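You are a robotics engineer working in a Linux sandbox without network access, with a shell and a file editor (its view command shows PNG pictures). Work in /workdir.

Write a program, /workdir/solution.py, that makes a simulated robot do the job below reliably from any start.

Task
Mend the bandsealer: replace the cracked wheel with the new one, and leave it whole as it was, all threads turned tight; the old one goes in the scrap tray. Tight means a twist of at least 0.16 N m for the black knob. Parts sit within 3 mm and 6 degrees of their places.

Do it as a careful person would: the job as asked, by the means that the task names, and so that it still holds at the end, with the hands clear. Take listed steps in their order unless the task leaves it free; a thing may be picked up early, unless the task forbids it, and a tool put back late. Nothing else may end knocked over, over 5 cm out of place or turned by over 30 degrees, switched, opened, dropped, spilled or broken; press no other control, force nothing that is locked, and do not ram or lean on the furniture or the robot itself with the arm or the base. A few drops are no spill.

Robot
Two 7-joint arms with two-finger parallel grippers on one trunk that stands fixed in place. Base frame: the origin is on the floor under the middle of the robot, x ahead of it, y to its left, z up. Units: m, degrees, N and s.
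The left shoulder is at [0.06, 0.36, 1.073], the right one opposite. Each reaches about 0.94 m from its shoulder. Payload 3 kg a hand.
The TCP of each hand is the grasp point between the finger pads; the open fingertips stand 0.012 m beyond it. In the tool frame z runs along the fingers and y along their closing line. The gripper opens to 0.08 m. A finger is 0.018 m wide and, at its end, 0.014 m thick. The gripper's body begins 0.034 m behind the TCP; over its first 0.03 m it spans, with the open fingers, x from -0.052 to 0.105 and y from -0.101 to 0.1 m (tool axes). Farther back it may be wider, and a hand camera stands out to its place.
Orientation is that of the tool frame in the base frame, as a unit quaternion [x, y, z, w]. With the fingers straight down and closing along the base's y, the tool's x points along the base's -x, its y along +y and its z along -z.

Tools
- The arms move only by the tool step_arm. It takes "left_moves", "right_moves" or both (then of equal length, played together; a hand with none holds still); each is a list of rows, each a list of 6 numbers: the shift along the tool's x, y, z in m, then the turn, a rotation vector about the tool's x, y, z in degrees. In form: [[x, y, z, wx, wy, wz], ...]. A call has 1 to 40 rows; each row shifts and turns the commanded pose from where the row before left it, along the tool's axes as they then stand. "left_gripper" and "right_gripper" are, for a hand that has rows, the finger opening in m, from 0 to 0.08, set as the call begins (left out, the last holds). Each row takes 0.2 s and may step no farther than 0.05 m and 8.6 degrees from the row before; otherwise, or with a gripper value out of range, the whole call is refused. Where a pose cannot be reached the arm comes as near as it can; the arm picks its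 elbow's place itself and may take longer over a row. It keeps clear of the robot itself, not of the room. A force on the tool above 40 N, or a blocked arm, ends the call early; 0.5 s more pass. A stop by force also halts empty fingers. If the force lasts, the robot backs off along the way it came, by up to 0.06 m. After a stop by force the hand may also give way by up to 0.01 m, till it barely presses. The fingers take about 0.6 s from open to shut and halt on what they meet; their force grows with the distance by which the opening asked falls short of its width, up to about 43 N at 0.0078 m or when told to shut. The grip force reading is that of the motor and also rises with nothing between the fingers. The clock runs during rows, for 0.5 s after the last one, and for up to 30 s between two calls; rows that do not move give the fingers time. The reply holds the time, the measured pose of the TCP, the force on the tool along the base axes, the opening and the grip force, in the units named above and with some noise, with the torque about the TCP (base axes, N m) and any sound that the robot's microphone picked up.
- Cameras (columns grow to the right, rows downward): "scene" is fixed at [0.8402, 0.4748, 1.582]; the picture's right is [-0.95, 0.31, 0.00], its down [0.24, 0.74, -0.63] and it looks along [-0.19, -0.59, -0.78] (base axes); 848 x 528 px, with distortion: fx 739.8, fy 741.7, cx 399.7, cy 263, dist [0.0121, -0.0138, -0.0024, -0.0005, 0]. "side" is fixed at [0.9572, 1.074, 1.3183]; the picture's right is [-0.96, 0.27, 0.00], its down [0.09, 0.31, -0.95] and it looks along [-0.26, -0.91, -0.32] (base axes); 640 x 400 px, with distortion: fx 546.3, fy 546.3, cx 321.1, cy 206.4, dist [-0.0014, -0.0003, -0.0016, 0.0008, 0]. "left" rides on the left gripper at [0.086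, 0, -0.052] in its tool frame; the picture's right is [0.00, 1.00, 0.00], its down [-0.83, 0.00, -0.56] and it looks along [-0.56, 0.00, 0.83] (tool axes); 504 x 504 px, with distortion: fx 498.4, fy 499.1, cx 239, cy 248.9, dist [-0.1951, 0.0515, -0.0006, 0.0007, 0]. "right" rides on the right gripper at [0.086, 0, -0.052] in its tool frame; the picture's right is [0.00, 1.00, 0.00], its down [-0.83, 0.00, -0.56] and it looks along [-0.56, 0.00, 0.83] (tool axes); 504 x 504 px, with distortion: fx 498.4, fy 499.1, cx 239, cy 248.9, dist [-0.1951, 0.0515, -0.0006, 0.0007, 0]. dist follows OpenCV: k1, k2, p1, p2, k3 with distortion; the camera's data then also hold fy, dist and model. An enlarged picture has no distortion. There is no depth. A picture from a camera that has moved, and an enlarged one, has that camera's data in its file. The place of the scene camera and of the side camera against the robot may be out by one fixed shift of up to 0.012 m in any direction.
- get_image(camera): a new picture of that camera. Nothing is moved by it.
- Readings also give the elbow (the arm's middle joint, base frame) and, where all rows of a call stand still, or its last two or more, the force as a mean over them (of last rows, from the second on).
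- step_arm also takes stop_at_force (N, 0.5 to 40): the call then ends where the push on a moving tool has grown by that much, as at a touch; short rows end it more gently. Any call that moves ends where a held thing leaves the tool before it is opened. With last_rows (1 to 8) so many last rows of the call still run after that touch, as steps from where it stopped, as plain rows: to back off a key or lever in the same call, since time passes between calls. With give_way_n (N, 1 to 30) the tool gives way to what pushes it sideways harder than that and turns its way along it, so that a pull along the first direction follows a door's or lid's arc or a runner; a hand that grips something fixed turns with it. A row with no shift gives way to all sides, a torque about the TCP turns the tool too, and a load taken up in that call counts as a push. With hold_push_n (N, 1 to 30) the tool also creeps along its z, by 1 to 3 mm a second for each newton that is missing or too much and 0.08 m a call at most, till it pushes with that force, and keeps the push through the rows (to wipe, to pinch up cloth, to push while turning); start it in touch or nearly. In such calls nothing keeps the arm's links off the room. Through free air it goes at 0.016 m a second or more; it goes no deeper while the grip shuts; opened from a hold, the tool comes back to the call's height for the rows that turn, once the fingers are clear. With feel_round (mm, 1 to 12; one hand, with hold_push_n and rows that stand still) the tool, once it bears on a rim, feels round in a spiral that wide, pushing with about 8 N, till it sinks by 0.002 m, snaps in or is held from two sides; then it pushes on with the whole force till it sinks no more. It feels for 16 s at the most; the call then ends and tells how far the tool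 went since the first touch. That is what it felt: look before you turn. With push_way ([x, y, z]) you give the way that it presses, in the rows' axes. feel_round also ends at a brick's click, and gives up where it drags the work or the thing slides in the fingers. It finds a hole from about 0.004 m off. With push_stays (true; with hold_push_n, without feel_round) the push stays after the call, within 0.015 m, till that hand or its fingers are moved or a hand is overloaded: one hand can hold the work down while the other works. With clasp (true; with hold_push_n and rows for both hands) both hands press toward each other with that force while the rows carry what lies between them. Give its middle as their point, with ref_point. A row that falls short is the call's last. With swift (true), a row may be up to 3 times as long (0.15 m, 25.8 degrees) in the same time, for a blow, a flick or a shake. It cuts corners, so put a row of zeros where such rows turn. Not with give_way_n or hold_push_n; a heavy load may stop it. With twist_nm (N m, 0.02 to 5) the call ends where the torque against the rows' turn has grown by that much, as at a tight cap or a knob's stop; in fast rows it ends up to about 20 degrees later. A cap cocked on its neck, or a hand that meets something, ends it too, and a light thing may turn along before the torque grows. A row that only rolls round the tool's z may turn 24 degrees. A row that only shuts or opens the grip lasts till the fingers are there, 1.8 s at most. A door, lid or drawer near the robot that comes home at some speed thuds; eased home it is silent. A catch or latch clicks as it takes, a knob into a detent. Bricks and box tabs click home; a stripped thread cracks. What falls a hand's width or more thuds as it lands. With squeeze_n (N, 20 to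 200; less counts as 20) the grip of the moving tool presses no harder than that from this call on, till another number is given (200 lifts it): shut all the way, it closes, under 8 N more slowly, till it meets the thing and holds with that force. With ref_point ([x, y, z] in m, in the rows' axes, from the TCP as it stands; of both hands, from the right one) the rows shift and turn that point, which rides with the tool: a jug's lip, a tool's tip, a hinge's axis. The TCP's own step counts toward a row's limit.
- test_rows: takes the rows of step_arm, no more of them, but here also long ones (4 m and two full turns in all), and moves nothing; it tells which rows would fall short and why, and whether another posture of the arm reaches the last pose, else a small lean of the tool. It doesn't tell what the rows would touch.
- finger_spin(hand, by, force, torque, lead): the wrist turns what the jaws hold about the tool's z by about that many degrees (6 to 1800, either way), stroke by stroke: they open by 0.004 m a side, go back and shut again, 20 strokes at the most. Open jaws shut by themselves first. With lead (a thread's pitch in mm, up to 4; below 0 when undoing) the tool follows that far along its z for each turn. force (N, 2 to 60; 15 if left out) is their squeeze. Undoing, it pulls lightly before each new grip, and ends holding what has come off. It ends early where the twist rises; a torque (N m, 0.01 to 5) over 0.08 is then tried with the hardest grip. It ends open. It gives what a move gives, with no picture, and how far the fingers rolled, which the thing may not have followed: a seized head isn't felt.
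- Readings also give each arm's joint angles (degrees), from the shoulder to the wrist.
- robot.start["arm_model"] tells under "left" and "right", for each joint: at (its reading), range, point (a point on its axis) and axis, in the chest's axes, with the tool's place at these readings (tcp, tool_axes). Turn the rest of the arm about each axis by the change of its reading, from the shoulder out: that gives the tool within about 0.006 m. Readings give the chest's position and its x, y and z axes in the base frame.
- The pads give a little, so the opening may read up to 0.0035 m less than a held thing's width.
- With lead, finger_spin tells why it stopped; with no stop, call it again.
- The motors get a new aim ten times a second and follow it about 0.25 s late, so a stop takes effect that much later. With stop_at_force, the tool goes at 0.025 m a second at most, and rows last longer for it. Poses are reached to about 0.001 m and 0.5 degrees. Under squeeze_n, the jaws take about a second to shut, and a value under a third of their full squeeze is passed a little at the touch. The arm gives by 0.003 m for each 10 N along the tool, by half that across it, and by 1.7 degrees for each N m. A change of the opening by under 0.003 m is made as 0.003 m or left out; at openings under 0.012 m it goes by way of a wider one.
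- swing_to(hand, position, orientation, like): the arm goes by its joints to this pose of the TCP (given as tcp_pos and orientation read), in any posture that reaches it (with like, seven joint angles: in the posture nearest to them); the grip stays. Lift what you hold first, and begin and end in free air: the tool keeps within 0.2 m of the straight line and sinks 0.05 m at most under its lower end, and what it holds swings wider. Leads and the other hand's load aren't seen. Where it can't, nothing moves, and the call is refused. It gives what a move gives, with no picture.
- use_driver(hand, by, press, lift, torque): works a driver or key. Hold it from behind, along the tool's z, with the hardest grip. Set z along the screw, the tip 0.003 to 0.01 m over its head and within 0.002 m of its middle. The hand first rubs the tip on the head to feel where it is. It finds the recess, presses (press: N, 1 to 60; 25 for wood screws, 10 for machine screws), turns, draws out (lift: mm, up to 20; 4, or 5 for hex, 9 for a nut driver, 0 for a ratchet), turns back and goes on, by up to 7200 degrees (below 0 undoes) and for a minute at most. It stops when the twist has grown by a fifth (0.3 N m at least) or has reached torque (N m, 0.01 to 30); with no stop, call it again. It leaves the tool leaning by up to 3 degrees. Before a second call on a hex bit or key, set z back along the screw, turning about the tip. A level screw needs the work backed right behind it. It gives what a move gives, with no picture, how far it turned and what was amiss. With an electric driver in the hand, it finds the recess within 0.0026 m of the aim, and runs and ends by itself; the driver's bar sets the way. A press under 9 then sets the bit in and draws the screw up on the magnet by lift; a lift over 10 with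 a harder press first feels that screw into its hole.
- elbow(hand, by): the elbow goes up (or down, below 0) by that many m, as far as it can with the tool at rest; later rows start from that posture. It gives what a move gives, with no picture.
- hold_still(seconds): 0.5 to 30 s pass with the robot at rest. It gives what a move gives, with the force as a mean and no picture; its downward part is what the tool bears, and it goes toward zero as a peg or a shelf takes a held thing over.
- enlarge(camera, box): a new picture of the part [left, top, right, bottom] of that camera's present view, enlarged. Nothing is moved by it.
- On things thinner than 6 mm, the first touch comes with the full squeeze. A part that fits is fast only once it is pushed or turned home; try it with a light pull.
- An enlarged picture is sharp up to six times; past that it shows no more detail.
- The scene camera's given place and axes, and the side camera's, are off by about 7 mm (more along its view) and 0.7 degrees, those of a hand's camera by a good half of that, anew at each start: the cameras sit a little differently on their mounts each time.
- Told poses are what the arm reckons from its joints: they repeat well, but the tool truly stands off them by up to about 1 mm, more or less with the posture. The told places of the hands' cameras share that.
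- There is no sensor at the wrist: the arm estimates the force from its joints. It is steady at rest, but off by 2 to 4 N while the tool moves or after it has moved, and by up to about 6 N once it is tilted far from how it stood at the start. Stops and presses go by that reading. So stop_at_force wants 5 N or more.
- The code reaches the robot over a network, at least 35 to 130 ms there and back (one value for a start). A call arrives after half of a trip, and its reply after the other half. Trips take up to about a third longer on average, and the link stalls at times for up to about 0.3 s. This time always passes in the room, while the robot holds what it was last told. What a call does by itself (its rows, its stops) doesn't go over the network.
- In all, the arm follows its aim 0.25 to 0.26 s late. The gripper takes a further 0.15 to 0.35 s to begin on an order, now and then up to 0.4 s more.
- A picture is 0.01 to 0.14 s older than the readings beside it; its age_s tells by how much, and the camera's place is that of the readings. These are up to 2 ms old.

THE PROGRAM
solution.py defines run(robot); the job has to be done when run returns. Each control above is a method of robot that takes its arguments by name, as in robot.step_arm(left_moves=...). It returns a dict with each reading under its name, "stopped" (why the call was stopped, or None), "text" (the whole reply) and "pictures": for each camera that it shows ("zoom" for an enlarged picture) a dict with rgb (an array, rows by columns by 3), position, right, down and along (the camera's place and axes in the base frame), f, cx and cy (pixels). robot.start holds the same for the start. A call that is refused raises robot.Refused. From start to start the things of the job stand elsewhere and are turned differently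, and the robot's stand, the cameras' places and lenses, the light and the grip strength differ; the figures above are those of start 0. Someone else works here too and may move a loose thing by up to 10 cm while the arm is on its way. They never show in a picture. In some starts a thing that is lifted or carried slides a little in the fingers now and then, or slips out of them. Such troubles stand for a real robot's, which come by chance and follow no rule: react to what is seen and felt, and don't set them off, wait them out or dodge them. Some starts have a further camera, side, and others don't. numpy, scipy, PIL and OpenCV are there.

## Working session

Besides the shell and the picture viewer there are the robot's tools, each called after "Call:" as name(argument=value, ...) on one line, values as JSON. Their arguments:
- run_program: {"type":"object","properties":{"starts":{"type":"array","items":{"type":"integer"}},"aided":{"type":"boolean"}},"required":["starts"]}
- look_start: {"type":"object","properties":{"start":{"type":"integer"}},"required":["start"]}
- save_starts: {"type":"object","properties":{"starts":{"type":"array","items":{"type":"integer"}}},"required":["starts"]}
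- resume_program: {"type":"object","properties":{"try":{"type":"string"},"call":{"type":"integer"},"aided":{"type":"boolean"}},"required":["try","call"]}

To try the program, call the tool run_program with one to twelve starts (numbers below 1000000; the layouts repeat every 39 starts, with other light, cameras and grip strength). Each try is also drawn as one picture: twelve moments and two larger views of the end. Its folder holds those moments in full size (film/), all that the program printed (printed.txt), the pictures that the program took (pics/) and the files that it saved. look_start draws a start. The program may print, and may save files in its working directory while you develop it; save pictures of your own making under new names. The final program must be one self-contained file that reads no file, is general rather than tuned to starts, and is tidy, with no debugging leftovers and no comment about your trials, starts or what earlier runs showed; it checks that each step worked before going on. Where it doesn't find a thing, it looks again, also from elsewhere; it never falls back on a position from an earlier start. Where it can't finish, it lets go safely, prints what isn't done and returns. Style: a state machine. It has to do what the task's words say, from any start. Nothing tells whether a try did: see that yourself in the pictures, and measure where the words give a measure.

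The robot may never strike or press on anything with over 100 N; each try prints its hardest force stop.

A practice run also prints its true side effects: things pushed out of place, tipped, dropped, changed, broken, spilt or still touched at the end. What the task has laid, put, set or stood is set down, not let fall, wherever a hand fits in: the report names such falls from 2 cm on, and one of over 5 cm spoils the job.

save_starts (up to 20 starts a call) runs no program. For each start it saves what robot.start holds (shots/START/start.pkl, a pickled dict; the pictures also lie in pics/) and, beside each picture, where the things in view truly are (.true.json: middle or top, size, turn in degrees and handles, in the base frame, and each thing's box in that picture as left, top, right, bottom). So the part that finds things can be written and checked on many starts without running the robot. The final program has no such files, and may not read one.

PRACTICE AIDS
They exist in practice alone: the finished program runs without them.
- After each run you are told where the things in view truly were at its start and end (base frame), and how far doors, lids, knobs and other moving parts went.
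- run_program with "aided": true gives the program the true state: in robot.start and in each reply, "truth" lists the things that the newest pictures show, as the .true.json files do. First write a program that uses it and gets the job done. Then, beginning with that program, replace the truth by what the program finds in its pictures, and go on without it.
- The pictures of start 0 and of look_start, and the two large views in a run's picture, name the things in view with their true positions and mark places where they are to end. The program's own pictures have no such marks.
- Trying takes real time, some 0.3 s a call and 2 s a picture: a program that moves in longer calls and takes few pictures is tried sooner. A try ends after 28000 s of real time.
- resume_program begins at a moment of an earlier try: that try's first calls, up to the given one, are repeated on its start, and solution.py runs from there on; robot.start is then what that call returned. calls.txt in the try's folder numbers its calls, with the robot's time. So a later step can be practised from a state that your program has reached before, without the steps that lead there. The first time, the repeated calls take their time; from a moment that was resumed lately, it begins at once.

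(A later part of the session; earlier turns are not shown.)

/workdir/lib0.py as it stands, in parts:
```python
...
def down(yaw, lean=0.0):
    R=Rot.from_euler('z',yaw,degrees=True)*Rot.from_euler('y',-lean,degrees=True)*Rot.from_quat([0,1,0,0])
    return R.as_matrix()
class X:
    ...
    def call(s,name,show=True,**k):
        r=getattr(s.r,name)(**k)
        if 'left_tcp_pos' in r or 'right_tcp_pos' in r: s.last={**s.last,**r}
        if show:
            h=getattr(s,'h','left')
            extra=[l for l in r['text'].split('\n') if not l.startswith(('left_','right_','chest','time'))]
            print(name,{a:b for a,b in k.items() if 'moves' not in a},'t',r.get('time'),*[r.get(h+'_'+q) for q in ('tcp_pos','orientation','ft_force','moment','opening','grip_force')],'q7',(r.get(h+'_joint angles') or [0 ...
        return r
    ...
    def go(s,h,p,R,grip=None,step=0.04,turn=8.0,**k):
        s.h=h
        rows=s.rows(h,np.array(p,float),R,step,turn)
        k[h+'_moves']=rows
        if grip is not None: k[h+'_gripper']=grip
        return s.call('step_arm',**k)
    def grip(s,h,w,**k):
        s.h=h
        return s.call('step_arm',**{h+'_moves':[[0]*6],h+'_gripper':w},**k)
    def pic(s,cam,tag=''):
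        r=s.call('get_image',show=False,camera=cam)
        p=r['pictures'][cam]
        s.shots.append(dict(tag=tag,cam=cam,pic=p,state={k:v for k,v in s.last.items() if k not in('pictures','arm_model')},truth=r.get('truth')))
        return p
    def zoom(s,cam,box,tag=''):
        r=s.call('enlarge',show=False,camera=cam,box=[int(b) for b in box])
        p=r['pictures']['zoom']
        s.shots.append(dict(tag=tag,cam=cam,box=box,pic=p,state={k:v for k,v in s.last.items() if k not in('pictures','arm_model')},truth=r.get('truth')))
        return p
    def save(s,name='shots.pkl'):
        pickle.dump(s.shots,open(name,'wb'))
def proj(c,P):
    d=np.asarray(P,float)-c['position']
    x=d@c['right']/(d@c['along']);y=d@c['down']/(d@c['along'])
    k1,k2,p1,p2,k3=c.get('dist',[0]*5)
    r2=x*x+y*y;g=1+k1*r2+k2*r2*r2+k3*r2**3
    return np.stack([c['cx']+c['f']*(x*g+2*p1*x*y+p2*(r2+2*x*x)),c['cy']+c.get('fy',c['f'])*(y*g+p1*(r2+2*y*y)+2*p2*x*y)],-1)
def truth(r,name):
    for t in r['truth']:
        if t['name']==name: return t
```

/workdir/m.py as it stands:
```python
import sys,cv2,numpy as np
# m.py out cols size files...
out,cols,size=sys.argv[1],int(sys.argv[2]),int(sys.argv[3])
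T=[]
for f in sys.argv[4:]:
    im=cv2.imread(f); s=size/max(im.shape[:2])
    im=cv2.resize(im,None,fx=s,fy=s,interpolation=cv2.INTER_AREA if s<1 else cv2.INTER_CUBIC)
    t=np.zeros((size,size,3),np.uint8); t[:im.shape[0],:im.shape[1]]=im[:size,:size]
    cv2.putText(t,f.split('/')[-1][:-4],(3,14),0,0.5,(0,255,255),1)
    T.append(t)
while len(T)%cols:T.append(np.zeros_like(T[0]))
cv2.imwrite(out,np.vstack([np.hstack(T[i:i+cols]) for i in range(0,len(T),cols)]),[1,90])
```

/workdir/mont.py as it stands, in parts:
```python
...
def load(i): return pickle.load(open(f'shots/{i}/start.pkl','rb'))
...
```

Call:
run_program(starts=[1], aided=true)

```text
start 1: the program ran to its end; ended at 245 s after 19 calls; force stops 0; side effects: band knob is still touched; picture: runs/004_start1/film.png
truly, at the start (base frame, m): new wheel middle [0.706, 0.311, 0.752], turned -22.0 degrees; black knob middle [0.552, 0.169, 0.846], turned -135.0 degrees; cracked wheel middle [0.552, 0.169, 0.824], turned -135.0 degrees; band scrap top [0.481, -0.012, 0.744], turned -125.0 degrees; scrap tray middle [0.481, -0.012, 0.755], turned -125.0 degrees
truly, at the end (base frame, m): new wheel middle [0.706, 0.311, 0.752], turned -22.0 degrees; black knob middle [0.552, 0.169, 0.889], turned -128.0 degrees; cracked wheel middle [0.552, 0.169, 0.824], turned -135.0 degrees; band scrap top [0.481, -0.012, 0.744], turned -125.0 degrees; scrap tray middle [0.481, -0.012, 0.755], turned -125.0 degrees; band sealer leaflet middle [0.768, -0.076, 0.873], turned -131.0 degrees
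'] []
{'name': 'black knob', 'centre': [0.552, 0.169, 0.848], 'size': [0.03, 0.03, 0.02], 'yaw': -135.0, 'tilt': 0, 'foot_top_z': [0.838, 0.858]}
finger_spin {'hand': 'left', 'by': -360, 'force': 25, 'lead': -1.25} t 90.0 [0.5526, 0.1693, 0.8546] [0.383, 0.924, 0.005, 0.009] [-0.7, 1.6, 0.0] [-0.27, -0.26, 0.02] 0.0455 0.0 q7 -17.3 None ['fingers rolled: -360.0', 'strokes: 4'] []
{'name': 'black knob', 'centre': [0.552, 0.169, 0.849], 'size': [0.03, 0.03, 0.02], 'yaw': -134.0, 'tilt': 0, 'foot_top_z': [0.839, 0.859]}
finger_spin {'hand': 'left', 'by': -360, 'force': 25, 'lead': -1.25} t 128.2 [0.5523, 0.1696, 0.8556] [0.383, 0.924, 0.011, 0.013] [-0.6, -0.1, -0.2] [-0.21, -0.07, 0.11] 0.0456 0.0 q7 -16.5 None ['fingers rolled: -360.0', 'strokes: 4'] []
{'name': 'black knob', 'centre': [0.552, 0.169, 0.85], 'size': [0.03, 0.03, 0.02], 'yaw': -134.0, 'tilt': 0, 'foot_top_z': [0.84, 0.86]}
finger_spin {'hand': 'left', 'by': -360, 'force': 25, 'lead': -1.25} t 166.6 [0.5518, 0.1698, 0.8563] [0.381, 0.924, 0.009, 0.012] [-1.5, 1.1, -1.8] [0.03, -0.13, 0.04] 0.0455 0.0 q7 -16.7 None ['fingers rolled: -360.0', 'strokes: 4'] []
{'name': 'black knob', 'centre': [0.552, 0.169, 0.851], 'size': [0.03, 0.03, 0.02], 'yaw': -132.0, 'tilt': 0, 'foot_top_z': [0.841, 0.861]}
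finger_spin {'hand': 'left', 'by': -360, 'force': 25, 'lead': -1.25} t 206.0 [0.5522, 0.1698, 0.8578] [0.379, 0.925, 0.008, 0.012] [0.3, 0.7, 0.1] [-0.06, -0.16, 0.01] 0.0454 0.1 q7 -16.7 None ['fingers rolled: -360.0', 'strokes: 4'] []
{'name': 'black knob', 'centre': [0.552, 0.169, 0.853], 'size': [0.03, 0.03, 0.02], 'yaw': -130.0, 'tilt': 0, 'foot_top_z': [0.843, 0.863]}
finger_spin {'hand': 'left', 'by': -360, 'force': 25, 'lead': -1.25} t 242.9 [0.5526, 0.1694, 0.8634] [0.376, 0.927, 0.008, 0.013] [-1.3, 0.7, -1.7] [-0.11, -0.2, -0.1] 0.0294 21.3 q7 -16.6 it has come off its thread and is still held ['fingers rolled: -360.0', 'strokes: 4', 'stopped: it has come off its thread and is still held'] []
{'name': 'black knob', 'centre': [0.552, 0.169, 0.859], 'size': [0.03, 0.03, 0.02], 'yaw': -128.0, 'tilt': 0, 'foot_top_z': [0.849, 0.869]}
step_arm {'stop_at_force': 10} t 244.9 [0.5524, 0.1692, 0.8937] [0.375, 0.927, 0.008, 0.013] [-0.9, 2.1, -1.9] [-0.36, -0.3, -0.08] 0.0294 22.0 q7 -18.0 None ["left joints allow a turn about the tool's z of: [220.0, -140.0]"] []
{'name': 'black knob', 'centre': [0.552, 0.169, 0.889], 'size': [0.03, 0.03, 0.02], 'yaw': -128.0, 'tilt': 0, 'foot_top_z': [0.879, 0.899]}
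```

```bash
cd /workdir; head -8 runs/004_start1/printed.txt; cat runs/004_start1/calls.txt; cd runs/004_start1/pics; ls *left.png; python3 /workdir/m.py /workdir/v/a.jpg 3 504 $(ls *left.png | sed -n '2p;3p;4p;8p;9p;10p')
```

```text
step_arm {'left_gripper': 0.05} t 2.4 [0.5517, 0.168, 0.9061] [0.383, 0.924, 0.001, -0.002] [-1.2, 0.9, -0.1] [-0.21, -0.09, 0.04] 0.05 0.1 q7 -19.5 None ["left joints allow a turn about the tool's z of: [220.0, -140.0]"] []
step_arm {} t 4.2 [0.5528, 0.1696, 0.8517] [0.383, 0.924, 0.0, 0.002] [-1.5, 0.2, 0.3] [-0.07, -0.32, 0.08] 0.05 0.1 q7 -16.9 None ["left joints allow a turn about the tool's z of: [220.0, -160.0]"] []
step_arm {'left_gripper': 0.0, 'squeeze_n': 25} t 5.8 [0.5527, 0.1694, 0.8512] [0.383, 0.924, 0.0, 0.002] [-1.2, 0.8, -0.2] [-0.16, -0.27, 0.14] 0.0295 23.4 q7 -16.8 None ["left joints allow a turn about the tool's z of: [220.0, -160.0]"] []
finger_spin {'hand': 'left', 'by': -360, 'force': 25, 'lead': -1.25} t 51.9 [0.553, 0.1692, 0.8531] [0.387, 0.922, 0.001, 0.005] [-1.3, 0.5, -0.9] [-0.26, -0.1, 0.05] 0.0455 0.0 q7 -18.1 None ['fingers rolled: -360.0', 'strokes: 5'] []
{'name': 'black knob', 'centre': [0.552, 0.169, 0.848], 'size': [0.03, 0.03, 0.02], 'yaw': -135.0, 'tilt': 0, 'foot_top_z': [0.838, 0.858]}
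finger_spin {'hand': 'left', 'by': -360, 'force': 25, 'lead': -1.25} t 90.0 [0.5526, 0.1693, 0.8546] [0.383, 0.924, 0.005, 0.009] [-0.7, 1.6, 0.0] [-0.27, -0.26, 0.02] 0.0455 0.0 q7 -17.3 None ['fingers rolled: -360.0', 'strokes: 4'] []
{'name': 'black knob', 'centre': [0.552, 0.169, 0.849], 'size': [0.03, 0.03, 0.02], 'yaw': -134.0, 'tilt': 0, 'foot_top_z': [0.839, 0.859]}
finger_spin {'hand': 'left', 'by': -360, 'force': 25, 'lead': -1.25} t 128.2 [0.5523, 0.1696, 0.8556] [0.383, 0.924, 0.011, 0.013] [-0.6, -0.1, -0.2] [-0.21, -0.07, 0.11] 0.0456 0.0 q7 -16.5 None ['fingers rolled: -360.0', 'strokes: 4'] []
1 2.4 s step_arm
2 4.2 s step_arm
3 4.2 s get_image
4 5.8 s step_arm
5 5.8 s get_image
6 51.9 s finger_spin
7 52.1 s get_image
8 90.0 s finger_spin
9 90.0 s get_image
10 128.2 s finger_spin
11 128.2 s get_image
12 166.6 s finger_spin
13 166.6 s get_image
14 206.0 s finger_spin
15 206.0 s get_image
16 242.9 s finger_spin
17 242.9 s get_image
18 244.9 s step_arm
19 245.0 s get_image
000_left.png
003_left.png
006_left.png
009_left.png
012_left.png
015_left.png
018_left.png
021_left.png
024_left.png
026_left.png
```

View /workdir/v/a.jpg

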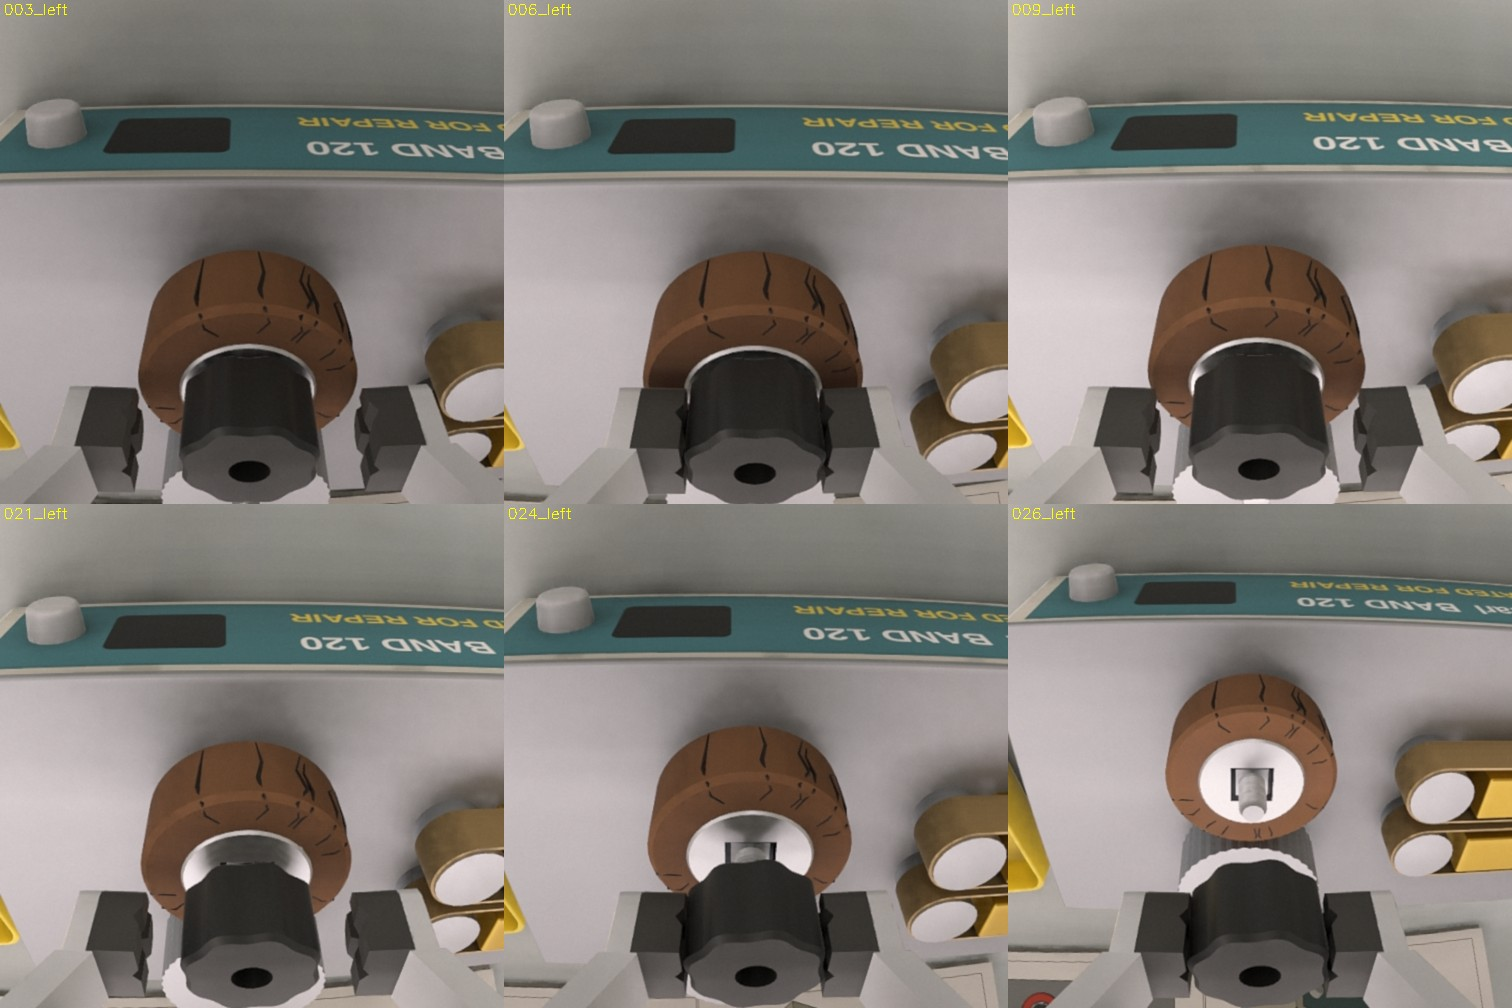

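```bash
cd /workdir; cat lib0.py > solution.py; cat >> solution.py <<'E'
def zoomat(x,P,half,tag=''):
    c=x.pic('left',tag); u=proj(c,P)
    u=np.clip(u,half,504-half)
    return x.zoom('left',[u[0]-half,u[1]-half,u[0]+half,u[1]+half],tag)
def run(robot):
    x=X(robot)
    K=np.array([0.552,0.169,0.0])
    ex=np.array([np.cos(np.radians(-135)),np.sin(np.radians(-135)),0]); ey=np.array([-ex[1],ex[0],0]); ez=np.array([0,0,1.])
    P=K+0.055*ex+0.045*ey
    x.go('left',P+ez*0.89,down(-45))
    x.go('left',P+ez*0.83,down(-45),step=0.02)
    x.go('left',P+ez*0.80,down(-45),step=0.002,stop_at_force=6)
    x.pic('left'); print(truth(x.shots[-1],'black knob'))
    x.grip('left',0.045)
    x.go('left',P+ez*0.89,down(-45),step=0.02)
    x.pic('left'); print(truth(x.shots[-1],'black knob'))
    x.go('left',K+ez*0.87,down(-45),grip=0.066)
    zoomat(x,K+ez*0.836,60)
    x.go('left',K+ez*0.834,down(-45),step=0.01)
    x.pic('left')
    x.grip('left',0.0,squeeze_n=40)
    x.pic('left')
    x.go('left',K+ez*0.885,down(-45),step=0.004,stop_at_force=20)
    x.pic('left'); print(truth(x.shots[-1],'cracked wheel'))
    T=np.array([0.481,-0.012,0])
    x.go('left',T+ez*0.885,down(-45))
    x.go('left',T+ez*0.78,down(-45),step=0.02)
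    x.go('left',T+ez*0.75,down(-45),step=0.002,stop_at_force=6)
    x.pic('left'); print(truth(x.shots[-1],'cracked wheel'))
    x.grip('left',0.062)
    x.go('left',T+ez*0.885,down(-45),step=0.02)
    x.pic('left'); print(truth(x.shots[-1],'cracked wheel'))
    x.go('left',K+ez*0.885,down(-45))
    zoomat(x,K+ez*0.826,70)
    x.go('left',K+ez*0.885,down(0))
    zoomat(x,K+ez*0.826,70)
    N=np.array([0.706,0.311,0])
    x.go('left',N+ez*0.885,down(-22))
    x.go('left',N+ez*0.83,down(-22))
    zoomat(x,N+ez*0.764,100)
    x.save()
E
```

```text
(no output)
```

Call:
resume_program(try="004_start1", call=18, aided=true)

```text
start 1: the program ran to its end; ended at 276 s after 33 calls; force stops 1, the hardest at 40 N; side effects: none; picture: runs/005_start1/film.png
truly, at the start (base frame, m): new wheel middle [0.706, 0.311, 0.752], turned -22.0 degrees; black knob middle [0.552, 0.169, 0.846], turned -135.0 degrees; cracked wheel middle [0.552, 0.169, 0.824], turned -135.0 degrees; band scrap top [0.481, -0.012, 0.744], turned -125.0 degrees; scrap tray middle [0.481, -0.012, 0.755], turned -125.0 degrees
truly, at the end (base frame, m): new wheel middle [0.706, 0.311, 0.752], turned -22.0 degrees; black knob middle [0.544, 0.1, 0.816], turned -127.0 degrees; cracked wheel middle [0.481, -0.013, 0.756], turned -135.0 degrees; band scrap top [0.481, -0.012, 0.744], turned -125.0 degrees; scrap tray middle [0.481, -0.012, 0.755], turned -125.0 degrees; band sealer leaflet middle [0.768, -0.076, 0.873], turned -131.0 degrees
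t_force': 6} t 266.2 [0.4813, -0.0125, 0.7704] [0.381, 0.925, 0.005, 0.002] [-3.1, 1.9, 2.1] [-0.02, -0.61, 0.2] 0.0519 38.7 q7 40.0 stopped in row 8 (left hand): the force on the tool changed by as much as was asked; the commanded pose now lies on the row's line, as far along as the tool got ["left joints allow a turn about the tool's z of: [250.0, -130.0]", 'stops so far: 1, the hardest at 40 N', "stopped in row 8 (left hand): the force on the tool changed by as much as was asked; the commanded pose now lies on the row's line, as far along as the tool got"] []
{'name': 'cracked wheel', 'centre': [0.481, -0.013, 0.761], 'size': [0.052, 0.052, 0.024], 'yaw': -135.0, 'tilt': 0, 'foot_top_z': [0.749, 0.773]}
step_arm {'left_gripper': 0.062} t 267.4 [0.4813, -0.0124, 0.7708] [0.381, 0.925, 0.002, 0.002] [-1.7, 0.4, 0.5] [-0.05, -0.35, 0.04] 0.062 0.0 q7 39.9 None ["left joints allow a turn about the tool's z of: [250.0, -130.0]", 'stops so far: 1, the hardest at 40 N'] []
step_arm {} t 269.0 [0.482, -0.0112, 0.8602] [0.384, 0.923, -0.003, -0.001] [-1.5, -0.3, -1.2] [-0.17, -0.2, -0.03] 0.062 0.1 q7 35.0 None ['left hand out of reach, approached as far as the arm can: row 5 (row 5: the arm would meet the other arm; short by 0.005 m and 0.0 degrees)', "left joints allow a turn about the tool's z of: [250.0, 0.0]", 'stops so far: 1, the hardest at 40 N'] []
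{'name': 'cracked wheel', 'centre': [0.481, -0.013, 0.756], 'size': [0.052, 0.052, 0.024], 'yaw': -135.0, 'tilt': 0, 'foot_top_z': [0.744, 0.768]}
step_arm {} t 270.6 [0.5516, 0.1687, 0.8856] [0.383, 0.924, 0.0, 0.001] [-0.7, -1.7, -0.1] [0.06, -0.2, 0.07] 0.062 0.0 q7 16.1 None ["left joints allow a turn about the tool's z of: [230.0, -130.0]", 'stops so far: 1, the hardest at 40 N'] []
step_arm {} t 272.4 [0.5524, 0.1695, 0.885] [-0.003, 1.0, 0.001, 0.0] [-1.2, -0.4, 0.3] [-0.02, -0.33, 0.18] 0.062 0.2 q7 58.1 None ["left joints allow a turn about the tool's z of: [270.0, -80.0]", 'stops so far: 1, the hardest at 40 N'] []
step_arm {} t 274.4 [0.7069, 0.3102, 0.8843] [0.193, 0.981, 0.0, -0.004] [-0.9, 0.7, -0.3] [-0.17, -0.19, 0.05] 0.062 0.0 q7 13.9 None ["left joints allow a turn about the tool's z of: [220.0, -170.0]", 'stops so far: 1, the hardest at 40 N'] []
step_arm {} t 275.4 [0.7063, 0.3102, 0.8307] [0.192, 0.981, -0.001, 0.002] [-0.5, 0.6, 0.2] [-0.14, -0.13, 0.16] 0.062 0.1 q7 15.8 None ["left joints allow a turn about the tool's z of: [230.0, -170.0]", 'stops so far: 1, the hardest at 40 N'] []
```

```bash
cd /workdir; cut -c1-330 runs/005_start1/printed.txt | head -24; cd runs/005_start1/pics; ls *.png | tr '\n' ' '; python3 /workdir/m.py /workdir/v/a.jpg 4 480 $(ls *left.png *zoom.png | sort | tail -15)
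```

```text
step_arm {} t 246.5 [0.5459, 0.0978, 0.8907] [0.383, 0.924, 0.002, 0.001] [-1.5, 1.1, -0.9] [-0.32, -0.13, -0.04] 0.0294 22.1 q7 -3.4 None ["left joints allow a turn about the tool's z of: [230.0, 0.0]"] []
step_arm {} t 248.2 [0.5443, 0.0992, 0.8297] [0.383, 0.924, -0.003, 0.0] [-0.5, 0.9, -1.2] [-0.29, -0.11, 0.24] 0.0294 22.1 q7 0.7 stopped in row 4 (left hand): the force on the tool passed its limit at 40 N (the readings are from after the stop); the commanded pose is now the measured one ["left joints allow a turn about the to
step_arm {'stop_at_force': 6} t 249.2 [0.5443, 0.0992, 0.8295] [0.383, 0.924, -0.003, 0.0] [0.1, 0.2, -0.7] [-0.09, 0.01, 0.13] 0.0294 22.1 q7 0.8 stopped in row 3 (left hand): the force on the tool changed by as much as was asked; the commanded pose now lies on the row's line, as far along as the tool got ["left joints allow a 
{'name': 'black knob', 'centre': [0.543, 0.099, 0.825], 'size': [0.03, 0.03, 0.02], 'yaw': -129.0, 'tilt': 2, 'foot_top_z': [0.814, 0.835]}
step_arm {'left_gripper': 0.045} t 250.5 [0.5398, 0.095, 0.83] [0.386, 0.923, -0.002, 0.0] [-10.4, -6.9, 2.4] [0.01, -0.09, 0.23] 0.0437 0.1 q7 1.0 None ["left joints allow a turn about the tool's z of: [230.0, -130.0]", 'stops so far: 1, the hardest at 40 N'] []
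step_arm {} t 251.8 [0.5487, 0.1024, 0.8891] [0.379, 0.925, -0.002, -0.001] [-1.0, -0.1, -1.8] [0.13, -0.18, -0.12] 0.0454 0.1 q7 -4.3 None ["left joints allow a turn about the tool's z of: [230.0, -20.0]", 'stops so far: 1, the hardest at 40 N'] []
{'name': 'black knob', 'centre': [0.544, 0.1, 0.816], 'size': [0.03, 0.03, 0.02], 'yaw': -127.0, 'tilt': 0, 'foot_top_z': [0.806, 0.826]}
step_arm {'left_gripper': 0.066} t 252.8 [0.5528, 0.169, 0.8709] [0.38, 0.925, -0.001, 0.0] [0.1, 0.3, -0.5] [-0.21, -0.15, 0.06] 0.0664 0.1 q7 -11.1 None ["left joints allow a turn about the tool's z of: [220.0, -140.0]", 'stops so far: 1, the hardest at 40 N'] []
step_arm {} t 254.3 [0.5522, 0.1692, 0.8335] [0.384, 0.923, 0.004, 0.0] [-2.4, 0.5, -1.2] [-0.05, -0.33, 0.23] 0.0664 0.0 q7 -7.3 None ["left joints allow a turn about the tool's z of: [230.0, -160.0]", 'stops so far: 1, the hardest at 40 N'] []
step_arm {'left_gripper': 0.0, 'squeeze_n': 40} t 256.0 [0.5522, 0.1694, 0.8334] [0.384, 0.923, 0.004, 0.0] [-2.6, 0.1, -1.5] [0.02, -0.25, 0.3] 0.0519 39.0 q7 -7.3 None ["left joints allow a turn about the tool's z of: [230.0, -160.0]", 'stops so far: 1, the hardest at 40 N'] []
step_arm {'stop_at_force': 20} t 259.2 [0.5516, 0.1691, 0.8857] [0.384, 0.923, 0.0, -0.001] [-1.1, -0.1, -0.3] [-0.09, -0.32, -0.13] 0.0519 39.2 q7 -13.1 None ["left joints allow a turn about the tool's z of: [220.0, -140.0]", 'stops so far: 1, the hardest at 40 N'] []
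{'name': 'cracked wheel', 'centre': [0.551, 0.168, 0.876], 'size': [0.052, 0.052, 0.024], 'yaw': -135.0, 'tilt': 1, 'foot_top_z': [0.864, 0.889]}
step_arm {} t 262.2 [0.4916, 0.0155, 0.8851] [0.384, 0.923, 0.0, -0.001] [-2.2, 0.7, -1.2] [-0.1, -0.31, 0.02] 0.0519 38.7 q7 32.2 None ['left hand out of reach, approached as far as the arm can: row 5 (row 5: the arm would meet the other arm; short by 0.029 m and 0.0 degrees)', "left joints allow a turn about the tool's z of: [
step_arm {} t 264.0 [0.4816, -0.0119, 0.7806] [0.379, 0.925, 0.0, 0.002] [-1.0, 0.2, -1.1] [-0.16, -0.34, 0.14] 0.0519 38.7 q7 39.7 None ["left joints allow a turn about the tool's z of: [250.0, -130.0]", 'stops so far: 1, the hardest at 40 N'] []
step_arm {'stop_at_force': 6} t 266.2 [0.4813, -0.0125, 0.7704] [0.381, 0.925, 0.005, 0.002] [-3.1, 1.9, 2.1] [-0.02, -0.61, 0.2] 0.0519 38.7 q7 40.0 stopped in row 8 (left hand): the force on the tool changed by as much as was asked; the commanded pose now lies on the row's line, as far along as the tool got ["left joints allow
{'name': 'cracked wheel', 'centre': [0.481, -0.013, 0.761], 'size': [0.052, 0.052, 0.024], 'yaw': -135.0, 'tilt': 0, 'foot_top_z': [0.749, 0.773]}
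step_arm {'left_gripper': 0.062} t 267.4 [0.4813, -0.0124, 0.7708] [0.381, 0.925, 0.002, 0.002] [-1.7, 0.4, 0.5] [-0.05, -0.35, 0.04] 0.062 0.0 q7 39.9 None ["left joints allow a turn about the tool's z of: [250.0, -130.0]", 'stops so far: 1, the hardest at 40 N'] []
step_arm {} t 269.0 [0.482, -0.0112, 0.8602] [0.384, 0.923, -0.003, -0.001] [-1.5, -0.3, -1.2] [-0.17, -0.2, -0.03] 0.062 0.1 q7 35.0 None ['left hand out of reach, approached as far as the arm can: row 5 (row 5: the arm would meet the other arm; short by 0.005 m and 0.0 degrees)', "left joints allow a turn about the tool's z of
{'name': 'cracked wheel', 'centre': [0.481, -0.013, 0.756], 'size': [0.052, 0.052, 0.024], 'yaw': -135.0, 'tilt': 0, 'foot_top_z': [0.744, 0.768]}
step_arm {} t 270.6 [0.5516, 0.1687, 0.8856] [0.383, 0.924, 0.0, 0.001] [-0.7, -1.7, -0.1] [0.06, -0.2, 0.07] 0.062 0.0 q7 16.1 None ["left joints allow a turn about the tool's z of: [230.0, -130.0]", 'stops so far: 1, the hardest at 40 N'] []
step_arm {} t 272.4 [0.5524, 0.1695, 0.885] [-0.003, 1.0, 0.001, 0.0] [-1.2, -0.4, 0.3] [-0.02, -0.33, 0.18] 0.062 0.2 q7 58.1 None ["left joints allow a turn about the tool's z of: [270.0, -80.0]", 'stops so far: 1, the hardest at 40 N'] []
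step_arm {} t 274.4 [0.7069, 0.3102, 0.8843] [0.193, 0.981, 0.0, -0.004] [-0.9, 0.7, -0.3] [-0.17, -0.19, 0.05] 0.062 0.0 q7 13.9 None ["left joints allow a turn about the tool's z of: [220.0, -170.0]", 'stops so far: 1, the hardest at 40 N'] []
step_arm {} t 275.4 [0.7063, 0.3102, 0.8307] [0.192, 0.981, -0.001, 0.002] [-0.5, 0.6, 0.2] [-0.14, -0.13, 0.16] 0.062 0.1 q7 15.8 None ["left joints allow a turn about the tool's z of: [230.0, -170.0]", 'stops so far: 1, the hardest at 40 N'] []
030_left.png 033_left.png 035_left.png 036_zoom.png 038_left.png 041_left.png 043_left.png 047_left.png 050_left.png 053_left.png 054_zoom.png 056_left.png 057_zoom.png 060_left.png 061_zoom.png 
```

View /workdir/v/a.jpg

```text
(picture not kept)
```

```bash
cd /workdir; cat > tab.py <<'E'
import pickle,json,glob,os
import numpy as np
def things(i):
    T={}
    for f in glob.glob(f'shots/{i}/pics/*.true.json'):
        for t in json.load(open(f))['things']: T[t['name']]=t
    return T
if __name__=='__main__':
  for i in range(39):
    T=things(i)
    K=np.array(T['cracked wheel']['centre'][:2]);a=np.radians(T['cracked wheel']['yaw'])
    ex=np.array([np.cos(a),np.sin(a)]);ey=np.array([-ex[1],ex[0]])
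    def loc(n):
        if n not in T: return '       -             '
        d=np.array(T[n]['centre'][:2])-K
        return '%6.3f %6.3f %5.0f  '%(d@ex,d@ey,(T[n]['yaw']-T['cracked wheel']['yaw']+180)%360-180)
    def dist(n):
        if n not in T: return '   -     -  '
        p=np.array(T[n]['centre'][:2])
        return '%.3f %.3f '%(np.linalg.norm(p-[.06,.36]),np.linalg.norm(p-[.06,-.36]))
    s=pickle.load(open(f'shots/{i}/start.pkl','rb'));c=s['pictures']['left']
    print('%2d'%i,'%5.0f'%T['cracked wheel']['yaw'],'new',loc('new wheel'),'tray',loc('scrap tray'),'leaf',loc('band sealer leaflet'),'| K',dist('black knob'),'N',dist('new wheel'),'T',dist('scrap tray'),c['cx'],c['cy'],c['dist'][0])
E
python3 tab.py
```

```text
 0  -135 new  0.069 -0.076   164   tray  0.184  0.065     9   leaf        -              | K 0.732 0.792  N 0.637 0.710  T 0.752 0.635  239.0 248.9 -0.1951
 1  -135 new -0.209  0.008   113   tray  0.178  0.078    10   leaf        -              | K 0.528 0.722  N 0.648 0.931  T 0.562 0.546  239.0 248.9 -0.1951
 2  -180 new -0.153  0.213  -149   tray  0.179  0.175    32   leaf -0.057  0.396    -2   | K 0.801 0.629  N 1.059 0.753  T 0.822 0.421  239.0 248.9 -0.1951
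 3  -180 new -0.015  0.168  -109   tray  0.145  0.151    25   leaf -0.038  0.403     1   | K 0.816 0.452  N 0.968 0.483  T 0.886 0.325  239.0 248.9 -0.1951
 4  -135 new -0.273 -0.025   145   tray  0.216  0.153   -19   leaf        -              | K 0.621 0.726  N 0.740 0.997  T 0.735 0.555  239.0 248.9 -0.1951
 5  -135 new -0.180  0.103   -69   tray  0.169  0.083    -4   leaf -0.004  0.317     2   | K 0.574 0.723  N 0.748 0.912  T 0.617 0.564  239.0 248.9 -0.1951
 6  -135 new -0.049  0.154    70   tray  0.214  0.133     7   leaf  0.029  0.359     7   | K 0.574 0.723  N 0.736 0.792  T 0.666 0.533  239.0 248.9 -0.1951
 7  -135 new -0.263  0.181    73   tray  0.200  0.144    18   leaf        -              | K 0.574 0.723  N 0.859 1.007  T 0.677 0.549  239.0 248.9 -0.1951
 8  -135 new -0.202  0.153   -80   tray  0.213  0.047    19   leaf  0.069  0.322    -3   | K 0.574 0.723  N 0.802 0.942  T 0.581 0.515  239.0 248.9 -0.1951
 9  -135 new -0.240  0.112   -26   tray  0.208  0.119    -8   leaf        -              | K 0.506 0.776  N 0.742 1.013  T 0.554 0.566  239.0 248.9 -0.1951
10  -135 new -0.348  0.054   -37   tray  0.218  0.133    -1   leaf -0.057  0.362     8   | K 0.668 0.732  N 0.886 1.084  T 0.766 0.566  239.0 248.9 -0.1951
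11  -135 new -0.262  0.108   155   tray  0.202  0.071    -6   leaf  0.027  0.376    -8   | K 0.595 0.773  N 0.829 1.043  T 0.607 0.578  239.0 248.9 -0.1951
12  -135 new -0.190  0.110   179   tray  0.218  0.066     8   leaf  0.011  0.305     0   | K 0.574 0.723  N 0.759 0.922  T 0.600 0.513  239.0 248.9 -0.1951
13  -135 new -0.229  0.076    19   tray  0.173  0.091     1   leaf        -              | K 0.550 0.773  N 0.745 1.003  T 0.581 0.603  239.0 248.9 -0.1951
14  -135 new -0.077 -0.064    61   tray  0.202  0.052    30   leaf -0.014  0.342    -7   | K 0.668 0.732  N 0.638 0.801  T 0.685 0.549  239.0 248.9 -0.1951
15  -135 new -0.177  0.162    59   tray  0.157  0.160    36   leaf  0.066  0.380    -1   | K 0.506 0.776  N 0.740 0.953  T 0.602 0.621  239.0 248.9 -0.1951
16  -135 new -0.221  0.066  -154   tray  0.182  0.086    16   leaf        -              | K 0.551 0.773  N 0.732 0.994  T 0.576 0.593  239.0 248.9 -0.1951
17  -135 new -0.173  0.135   -83   tray  0.197  0.065    26   leaf -0.093  0.313     1   | K 0.550 0.773  N 0.757 0.952  T 0.552 0.578  239.0 248.9 -0.1951
18  -135 new -0.202  0.123     9   tray  0.168  0.063     6   leaf        -              | K 0.506 0.776  N 0.725 0.976  T 0.505 0.605  239.0 248.9 -0.1951
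19  -180 new -0.053  0.184    98   tray  0.212  0.126     8   leaf  0.010  0.394    -2   | K 0.875 0.551  N 1.054 0.620  T 0.875 0.349  239.0 248.9 -0.1951
20   -90 new -0.286  0.096    -7   tray        -              leaf        -              | K 0.860 0.683  N 0.802 0.884  T    -     -   239.0 248.9 -0.1951
21  -180 new -0.274  0.196   105   tray  0.192  0.069   -20   leaf  0.043  0.365     7   | K 0.729 0.535  N 1.062 0.774  T 0.674 0.331  239.0 248.9 -0.1951
22  -135 new -0.279  0.066   178   tray  0.166  0.026     9   leaf -0.071  0.317    -3   | K 0.574 0.723  N 0.776 1.005  T 0.561 0.559  239.0 248.9 -0.1951
23  -135 new -0.322  0.065   -49   tray  0.182  0.019    27   leaf -0.105  0.273   -11   | K 0.621 0.726  N 0.841 1.054  T 0.603 0.549  239.0 248.9 -0.1951
24  -135 new -0.059  0.168    -4   tray  0.193  0.128    17   leaf  0.021  0.362    -8   | K 0.595 0.773  N 0.772 0.854  T 0.665 0.599  239.0 248.9 -0.1951
25  -135 new -0.103  0.174   133   tray  0.206  0.074    12   leaf -0.042  0.359     1   | K 0.574 0.723  N 0.775 0.849  T 0.607 0.525  239.0 248.9 -0.1951
26  -135 new -0.325  0.148    30   tray  0.173  0.117   -20   leaf  0.025  0.331    -6   | K 0.574 0.723  N 0.869 1.062  T 0.651 0.567  239.0 248.9 -0.1951
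27  -180 new -0.197  0.095    74   tray  0.203  0.122   -26   leaf        -              | K 0.871 0.607  N 1.078 0.797  T 0.851 0.398  239.0 248.9 -0.1951
28  -135 new -0.185  0.176   153   tray  0.177  0.103   -11   leaf  0.061  0.345     1   | K 0.528 0.722  N 0.770 0.919  T 0.587 0.551  239.0 248.9 -0.1951
29  -180 new -0.008  0.141    98   tray  0.135  0.151     6   leaf  0.000  0.375    -1   | K 0.775 0.459  N 0.898 0.461  T 0.843 0.321  239.0 248.9 -0.1951
30  -135 new -0.217  0.210  -178   tray  0.225  0.081     7   leaf  0.069  0.387     6   | K 0.574 0.723  N 0.859 0.968  T 0.614 0.509  239.0 248.9 -0.1951
31  -135 new -0.022  0.136   -84   tray  0.132  0.153    27   leaf        -              | K 0.668 0.732  N 0.804 0.788  T 0.790 0.652  239.0 248.9 -0.1951
32  -135 new  0.036  0.159   116   tray        -              leaf        -              | K 0.618 0.822  N 0.745 0.807  T    -     -   239.0 248.9 -0.1951
33  -135 new -0.103 -0.065   -86   tray  0.175  0.090   -22   leaf  0.065  0.395     0   | K 0.668 0.732  N 0.650 0.827  T 0.724 0.587  239.0 248.9 -0.1951
34   -90 new -0.361  0.062  -138   tray  0.161  0.109   -17   leaf        -              | K 0.860 0.683  N 0.747 0.897  T 1.048 0.770  239.0 248.9 -0.1951
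35  -180 new -0.293  0.226  -134   tray  0.140  0.141    26   leaf  0.047  0.355    -2   | K 0.729 0.535  N 1.096 0.794  T 0.762 0.363  239.0 248.9 -0.1951
36  -135 new -0.201  0.095   -84   tray  0.213  0.093    13   leaf -0.097  0.278    -6   | K 0.550 0.773  N 0.741 0.976  T 0.578 0.564  239.0 248.9 -0.1951
37  -180 new -0.239  0.033    55   tray  0.160  0.137    21   leaf  0.026  0.336     2   | K 0.845 0.502  N 1.028 0.739  T 0.886 0.354  239.0 248.9 -0.1951
38  -180 new -0.274  0.114   -44   tray  0.170  0.068    29   leaf  0.053  0.353     2   | K 0.816 0.452  N 1.075 0.728  T 0.800 0.281  239.0 248.9 -0.1951
```

```bash
cd /workdir; python3 - <<'E'
s=open('lib0.py').read()
s=s.replace("""extra=[l for l in r['text'].split('\\n') if not l.startswith(('left_','right_','chest','time'))]""","""extra=[l for l in r['text'].split('\\n') if not l.startswith(('left_','right_','chest','time','left joints','right joints','stops so','stopped'))]""")
s=s.replace("r['stopped'],extra,list(r.get('pictures',{})))","(r['stopped'] or '')[:110],extra or '')")
s=s.replace("print(name,{a:b for a,b in k.items() if 'moves' not in a}","print(name[:6],*[f'{a[-7:]}={b}' for a,b in k.items() if 'moves' not in a]")
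open('lib0.py','w').write(s)
E
tail -3 runs/005_start1/calls.txt; cat lib0.py > solution.py; cat >> solution.py <<'E'
def run(robot):
    x=X(robot); x.h='left'
    K=np.array([0.552,0.169,0.0]); ez=np.array([0,0,1.])
    N=np.array([0.706,0.311,0])
    x.go('left',N+ez*0.762,down(-22),step=0.01)
    for i in range(2): x.call('step_arm',left_moves=[[0]*6]*2)
    for i in range(3): x.go('left',N+ez*0.762,down(-22),step=0.01)
    x.call('step_arm',left_moves=[[0.0005,0,0,0,0,0]])
    x.call('step_arm',left_moves=[[0.0005,0,0,0,0,0]])
    x.call('step_arm',left_moves=[[-0.0005,0,0,0,0,0]])
    x.call('step_arm',left_moves=[[-0.0005,0,0,0,0,0]])
    x.grip('left',0.0,squeeze_n=40)
    x.go('left',N+ez*0.885,down(-22))
    x.go('left',K+ez*0.885,down(-45))
    x.go('left',K+ez*0.876,down(-45))
    x.go('left',K+ez*0.876,down(-45))
    x.pic('left'); print(truth(x.shots[-1],'new wheel'))
    x.go('left',K+ez*0.828,down(-45),step=0.002,stop_at_force=10)
    x.pic('left'); print(truth(x.shots[-1],'new wheel'))
    x.grip('left',0.062)
    x.go('left',K+ez*0.885,down(-45),step=0.02)
    x.pic('left'); print(truth(x.shots[-1],'new wheel'))
    P=np.array([0.544,0.100,0])
    x.go('left',P+ez*0.885,down(45),grip=0.04)
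    x.go('left',P+ez*0.824,down(45),step=0.002,stop_at_force=10)
    x.grip('left',0.0,squeeze_n=30)
    x.go('left',P+ez*0.885,down(45))
    x.go('left',K+ez*0.875,down(-45))
    x.go('left',K+ez*0.875,down(-45))
    x.pic('left'); print(truth(x.shots[-1],'black knob'))
    x.go('left',K+ez*0.85,down(-45),step=0.001,stop_at_force=6)
    x.pic('left'); print(truth(x.shots[-1],'black knob'))
    x.save()
E
```

```text
49 275.4 s step_arm
50 275.4 s get_image
51 275.5 s enlarge
```

Call:
resume_program(try="005_start1", call=49, aided=true)

```text
start 1: the program ran to its end; ended at 316 s after 30 calls; force stops 6, the hardest at 52 N; side effects: band knob is still touched; picture: runs/006_start1/film.png
truly, at the start (base frame, m): new wheel middle [0.706, 0.311, 0.752], turned -22.0 degrees; black knob middle [0.552, 0.169, 0.846], turned -135.0 degrees; cracked wheel middle [0.552, 0.169, 0.824], turned -135.0 degrees; band scrap top [0.481, -0.012, 0.744], turned -125.0 degrees; scrap tray middle [0.481, -0.012, 0.755], turned -125.0 degrees
truly, at the end (base frame, m): new wheel middle [0.706, 0.311, 0.752], turned -22.0 degrees; black knob middle [0.552, 0.169, 0.854], turned 145.0 degrees; cracked wheel middle [0.552, 0.169, 0.824], turned -135.0 degrees; band scrap top [0.474, -0.02, 0.744], turned -125.0 degrees; scrap tray middle [0.474, -0.02, 0.755], turned -125.0 degrees; band sealer leaflet middle [0.768, -0.076, 0.873], turned -131.0 degrees
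0.3 [0.5528, 0.1687, 0.8754] [0.383, 0.924, -0.002, -0.003] [-1.2, 1.1, 0.4] [-0.2, -0.12, 0.12] 0.0 30.3 q7 4.4  
step_a t 291.0 [0.5518, 0.1698, 0.8764] [0.383, 0.924, -0.003, -0.002] [-1.0, 0.9, 0.4] [-0.2, -0.19, 0.1] 0.0 30.6 q7 4.3  
{'name': 'new wheel', 'centre': [0.706, 0.311, 0.752], 'size': [0.052, 0.052, 0.024], 'yaw': -22.0, 'tilt': 0, 'foot_top_z': [0.74, 0.764]}
step_a t_force=10 t 293.9 [0.5516, 0.1696, 0.8614] [0.38, 0.925, 0.0, 0.0] [-1.6, 1.8, 1.5] [-0.14, -0.35, 0.31] 0.0 30.0 q7 6.2 stopped in row 11 (left hand): the force on the tool changed by as much as was asked; the commanded pose now l 
{'name': 'new wheel', 'centre': [0.706, 0.311, 0.752], 'size': [0.052, 0.052, 0.024], 'yaw': -22.0, 'tilt': 0, 'foot_top_z': [0.74, 0.764]}
step_a gripper=0.062 t 295.4 [0.5516, 0.1695, 0.8614] [0.38, 0.925, -0.001, 0.0] [-0.9, 1.6, 0.4] [-0.14, -0.3, 0.26] 0.0613 0.1 q7 6.2  
step_a t 296.3 [0.5514, 0.1684, 0.8843] [0.384, 0.924, 0.004, 0.0] [-1.2, 2.0, -0.6] [-0.39, -0.21, -0.09] 0.0613 0.0 q7 4.0  
{'name': 'new wheel', 'centre': [0.706, 0.311, 0.752], 'size': [0.052, 0.052, 0.024], 'yaw': -22.0, 'tilt': 0, 'foot_top_z': [0.74, 0.764]}
step_a gripper=0.04 t 299.3 [0.5447, 0.1007, 0.886] [-0.384, 0.924, 0.0, 0.0] [-0.9, 0.8, -1.0] [-0.2, -0.18, 0.02] 0.0403 0.1 q7 91.3  
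step_a t_force=10 t 306.3 [0.5445, 0.1003, 0.8251] [-0.382, 0.924, -0.001, 0.0] [-1.1, 0.2, -0.4] [-0.04, -0.31, 0.25] 0.0403 0.1 q7 96.2  
step_a gripper=0.0 ueeze_n=30 t 307.8 [0.5444, 0.1003, 0.825] [-0.382, 0.924, -0.001, 0.0] [-1.1, 0.4, -0.5] [-0.05, -0.31, 0.26] 0.029 26.8 q7 96.2  
step_a t 308.8 [0.5442, 0.1001, 0.8847] [-0.382, 0.924, -0.001, 0.0] [-0.4, 0.3, -0.9] [-0.22, -0.14, 0.06] 0.029 26.6 q7 91.4  
step_a t 311.7 [0.5515, 0.169, 0.875] [0.38, 0.925, 0.002, 0.0] [-1.2, -0.5, -0.5] [-0.08, -0.24, -0.02] 0.029 26.8 q7 4.7  
step_a t 312.5 [0.5521, 0.1689, 0.8755] [0.384, 0.924, -0.003, 0.0] [-1.4, 1.1, -0.4] [-0.3, -0.27, 0.11] 0.029 27.0 q7 3.9  
{'name': 'black knob', 'centre': [0.551, 0.169, 0.866], 'size': [0.03, 0.03, 0.02], 'yaw': 143.0, 'tilt': 0, 'foot_top_z': [0.856, 0.876]}
step_a t_force=6 t 316.0 [0.5529, 0.1694, 0.8632] [0.384, 0.924, -0.003, 0.0] [-1.0, 0.1, -0.7] [-0.23, -0.26, 0.33] 0.0288 26.1 q7 4.8 stopped in row 14 (left hand): the force on the tool changed by as much as was asked; the commanded pose now l 
{'name': 'black knob', 'centre': [0.552, 0.169, 0.854], 'size': [0.03, 0.03, 0.02], 'yaw': 145.0, 'tilt': 0, 'foot_top_z': [0.844, 0.864]}
```

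```bash
cd /workdir; cut -c1-330 runs/006_start1/printed.txt | head -16; sed -n '30,56p' runs/006_start1/calls.txt | tr '\n' ';'
```

```text
step_a t 275.5 [0.7041, 0.3019, 0.8166] [0.199, 0.98, -0.02, -0.004] [-1.5, 1.1, 3.6] [-0.38, -0.06, 0.18] 0.0613 0.6 q7 7.6 stopped in row 4 (left hand): the force on the tool passed its limit at 50 N (the readings are from after the  
step_a t 276.4 [0.7041, 0.3019, 0.8167] [0.199, 0.98, -0.02, -0.003] [-1.9, 2.0, 3.8] [-0.36, -0.14, 0.13] 0.0613 0.0 q7 7.7  
step_a t 277.4 [0.7041, 0.3019, 0.8167] [0.199, 0.98, -0.02, -0.003] [-1.9, 2.0, 3.6] [-0.37, -0.15, 0.14] 0.0613 0.1 q7 7.7  
step_a t 278.6 [0.706, 0.3029, 0.8139] [0.202, 0.979, -0.03, -0.004] [-0.1, 1.4, 1.7] [-0.15, -0.3, 0.22] 0.061 0.0 q7 6.0 stopped in row 4 (left hand): the force on the tool passed its limit at 52 N (the readings are from after the  
step_a t 280.3 [0.708, 0.3059, 0.7918] [0.201, 0.979, -0.028, 0.002] [-1.0, 0.1, -0.1] [-0.19, -0.16, 0.08] 0.0613 0.2 q7 6.3 stopped in row 6 (left hand): the force on the tool passed its limit at 50 N (the readings are from after the  
step_a t 281.5 [0.7096, 0.3066, 0.7913] [0.2, 0.979, -0.032, 0.001] [-0.6, 1.0, 1.2] [-0.1, -0.3, 0.1] 0.0613 0.1 q7 5.5 stopped in row 4 (left hand): the force on the tool passed its limit at 50 N (the readings are from after the  
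step_a t 282.3 [0.7087, 0.307, 0.7917] [0.199, 0.98, -0.027, 0.003] [0.5, 1.3, 2.3] [-0.27, -0.12, 0.14] 0.0613 0.0 q7 6.2  
step_a t 283.0 [0.7078, 0.3073, 0.7915] [0.199, 0.98, -0.028, 0.002] [0.8, 1.0, 2.5] [-0.35, -0.03, 0.18] 0.0613 0.0 q7 6.2  
step_a t 283.8 [0.7078, 0.3073, 0.7915] [0.199, 0.98, -0.028, 0.002] [0.7, 0.9, 3.0] [-0.38, -0.03, 0.18] 0.0613 0.0 q7 6.2  
step_a t 284.5 [0.7083, 0.3069, 0.7915] [0.201, 0.979, -0.028, 0.002] [-1.8, 2.0, 3.8] [-0.46, -0.08, 0.12] 0.0613 0.0 q7 6.0  
step_a gripper=0.0 ueeze_n=40 t 286.5 [0.7089, 0.3072, 0.7916] [0.199, 0.98, -0.028, 0.003] [-1.4, 1.5, 3.1] [-0.36, -0.12, 0.05] 0.0 30.9 q7 6.1  
step_a t 287.8 [0.7059, 0.3103, 0.8847] [0.192, 0.981, 0.002, 0.0] [-1.3, 0.3, 0.7] [-0.09, -0.16, 0.02] 0.0 30.5 q7 6.2  
step_a t 289.5 [0.5514, 0.1689, 0.8848] [0.384, 0.924, 0.002, 0.003] [-0.8, 1.4, -0.4] [-0.22, -0.18, 0.14] 0.0 30.4 q7 4.4  
step_a t 290.3 [0.5528, 0.1687, 0.8754] [0.383, 0.924, -0.002, -0.003] [-1.2, 1.1, 0.4] [-0.2, -0.12, 0.12] 0.0 30.3 q7 4.4  
step_a t 291.0 [0.5518, 0.1698, 0.8764] [0.383, 0.924, -0.003, -0.002] [-1.0, 0.9, 0.4] [-0.2, -0.19, 0.1] 0.0 30.6 q7 4.3  
{'name': 'new wheel', 'centre': [0.706, 0.311, 0.752], 'size': [0.052, 0.052, 0.024], 'yaw': -22.0, 'tilt': 0, 'foot_top_z': [0.74, 0.764]}
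30 254.3 s get_image;31 256.0 s step_arm;32 256.0 s get_image;33 258.3 s step_arm;34 258.3 s get_image;35 260.9 s step_arm;36 262.7 s step_arm;37 264.7 s step_arm;38 264.8 s get_image;39 266.1 s step_arm;40 267.7 s step_arm;41 267.7 s get_image;42 269.3 s step_arm;43 269.3 s get_image;44 269.4 s enlarge;45 271.1 s step_arm;46 271.2 s get_image;47 271.2 s enlarge;48 273.1 s step_arm;49 274.3 s step_arm;50 275.5 s step_arm;51 276.4 s step_arm;52 277.4 s step_arm;53 278.6 s step_arm;54 280.3 s step_arm;55 281.5 s step_arm;56 282.3 s step_arm;
```

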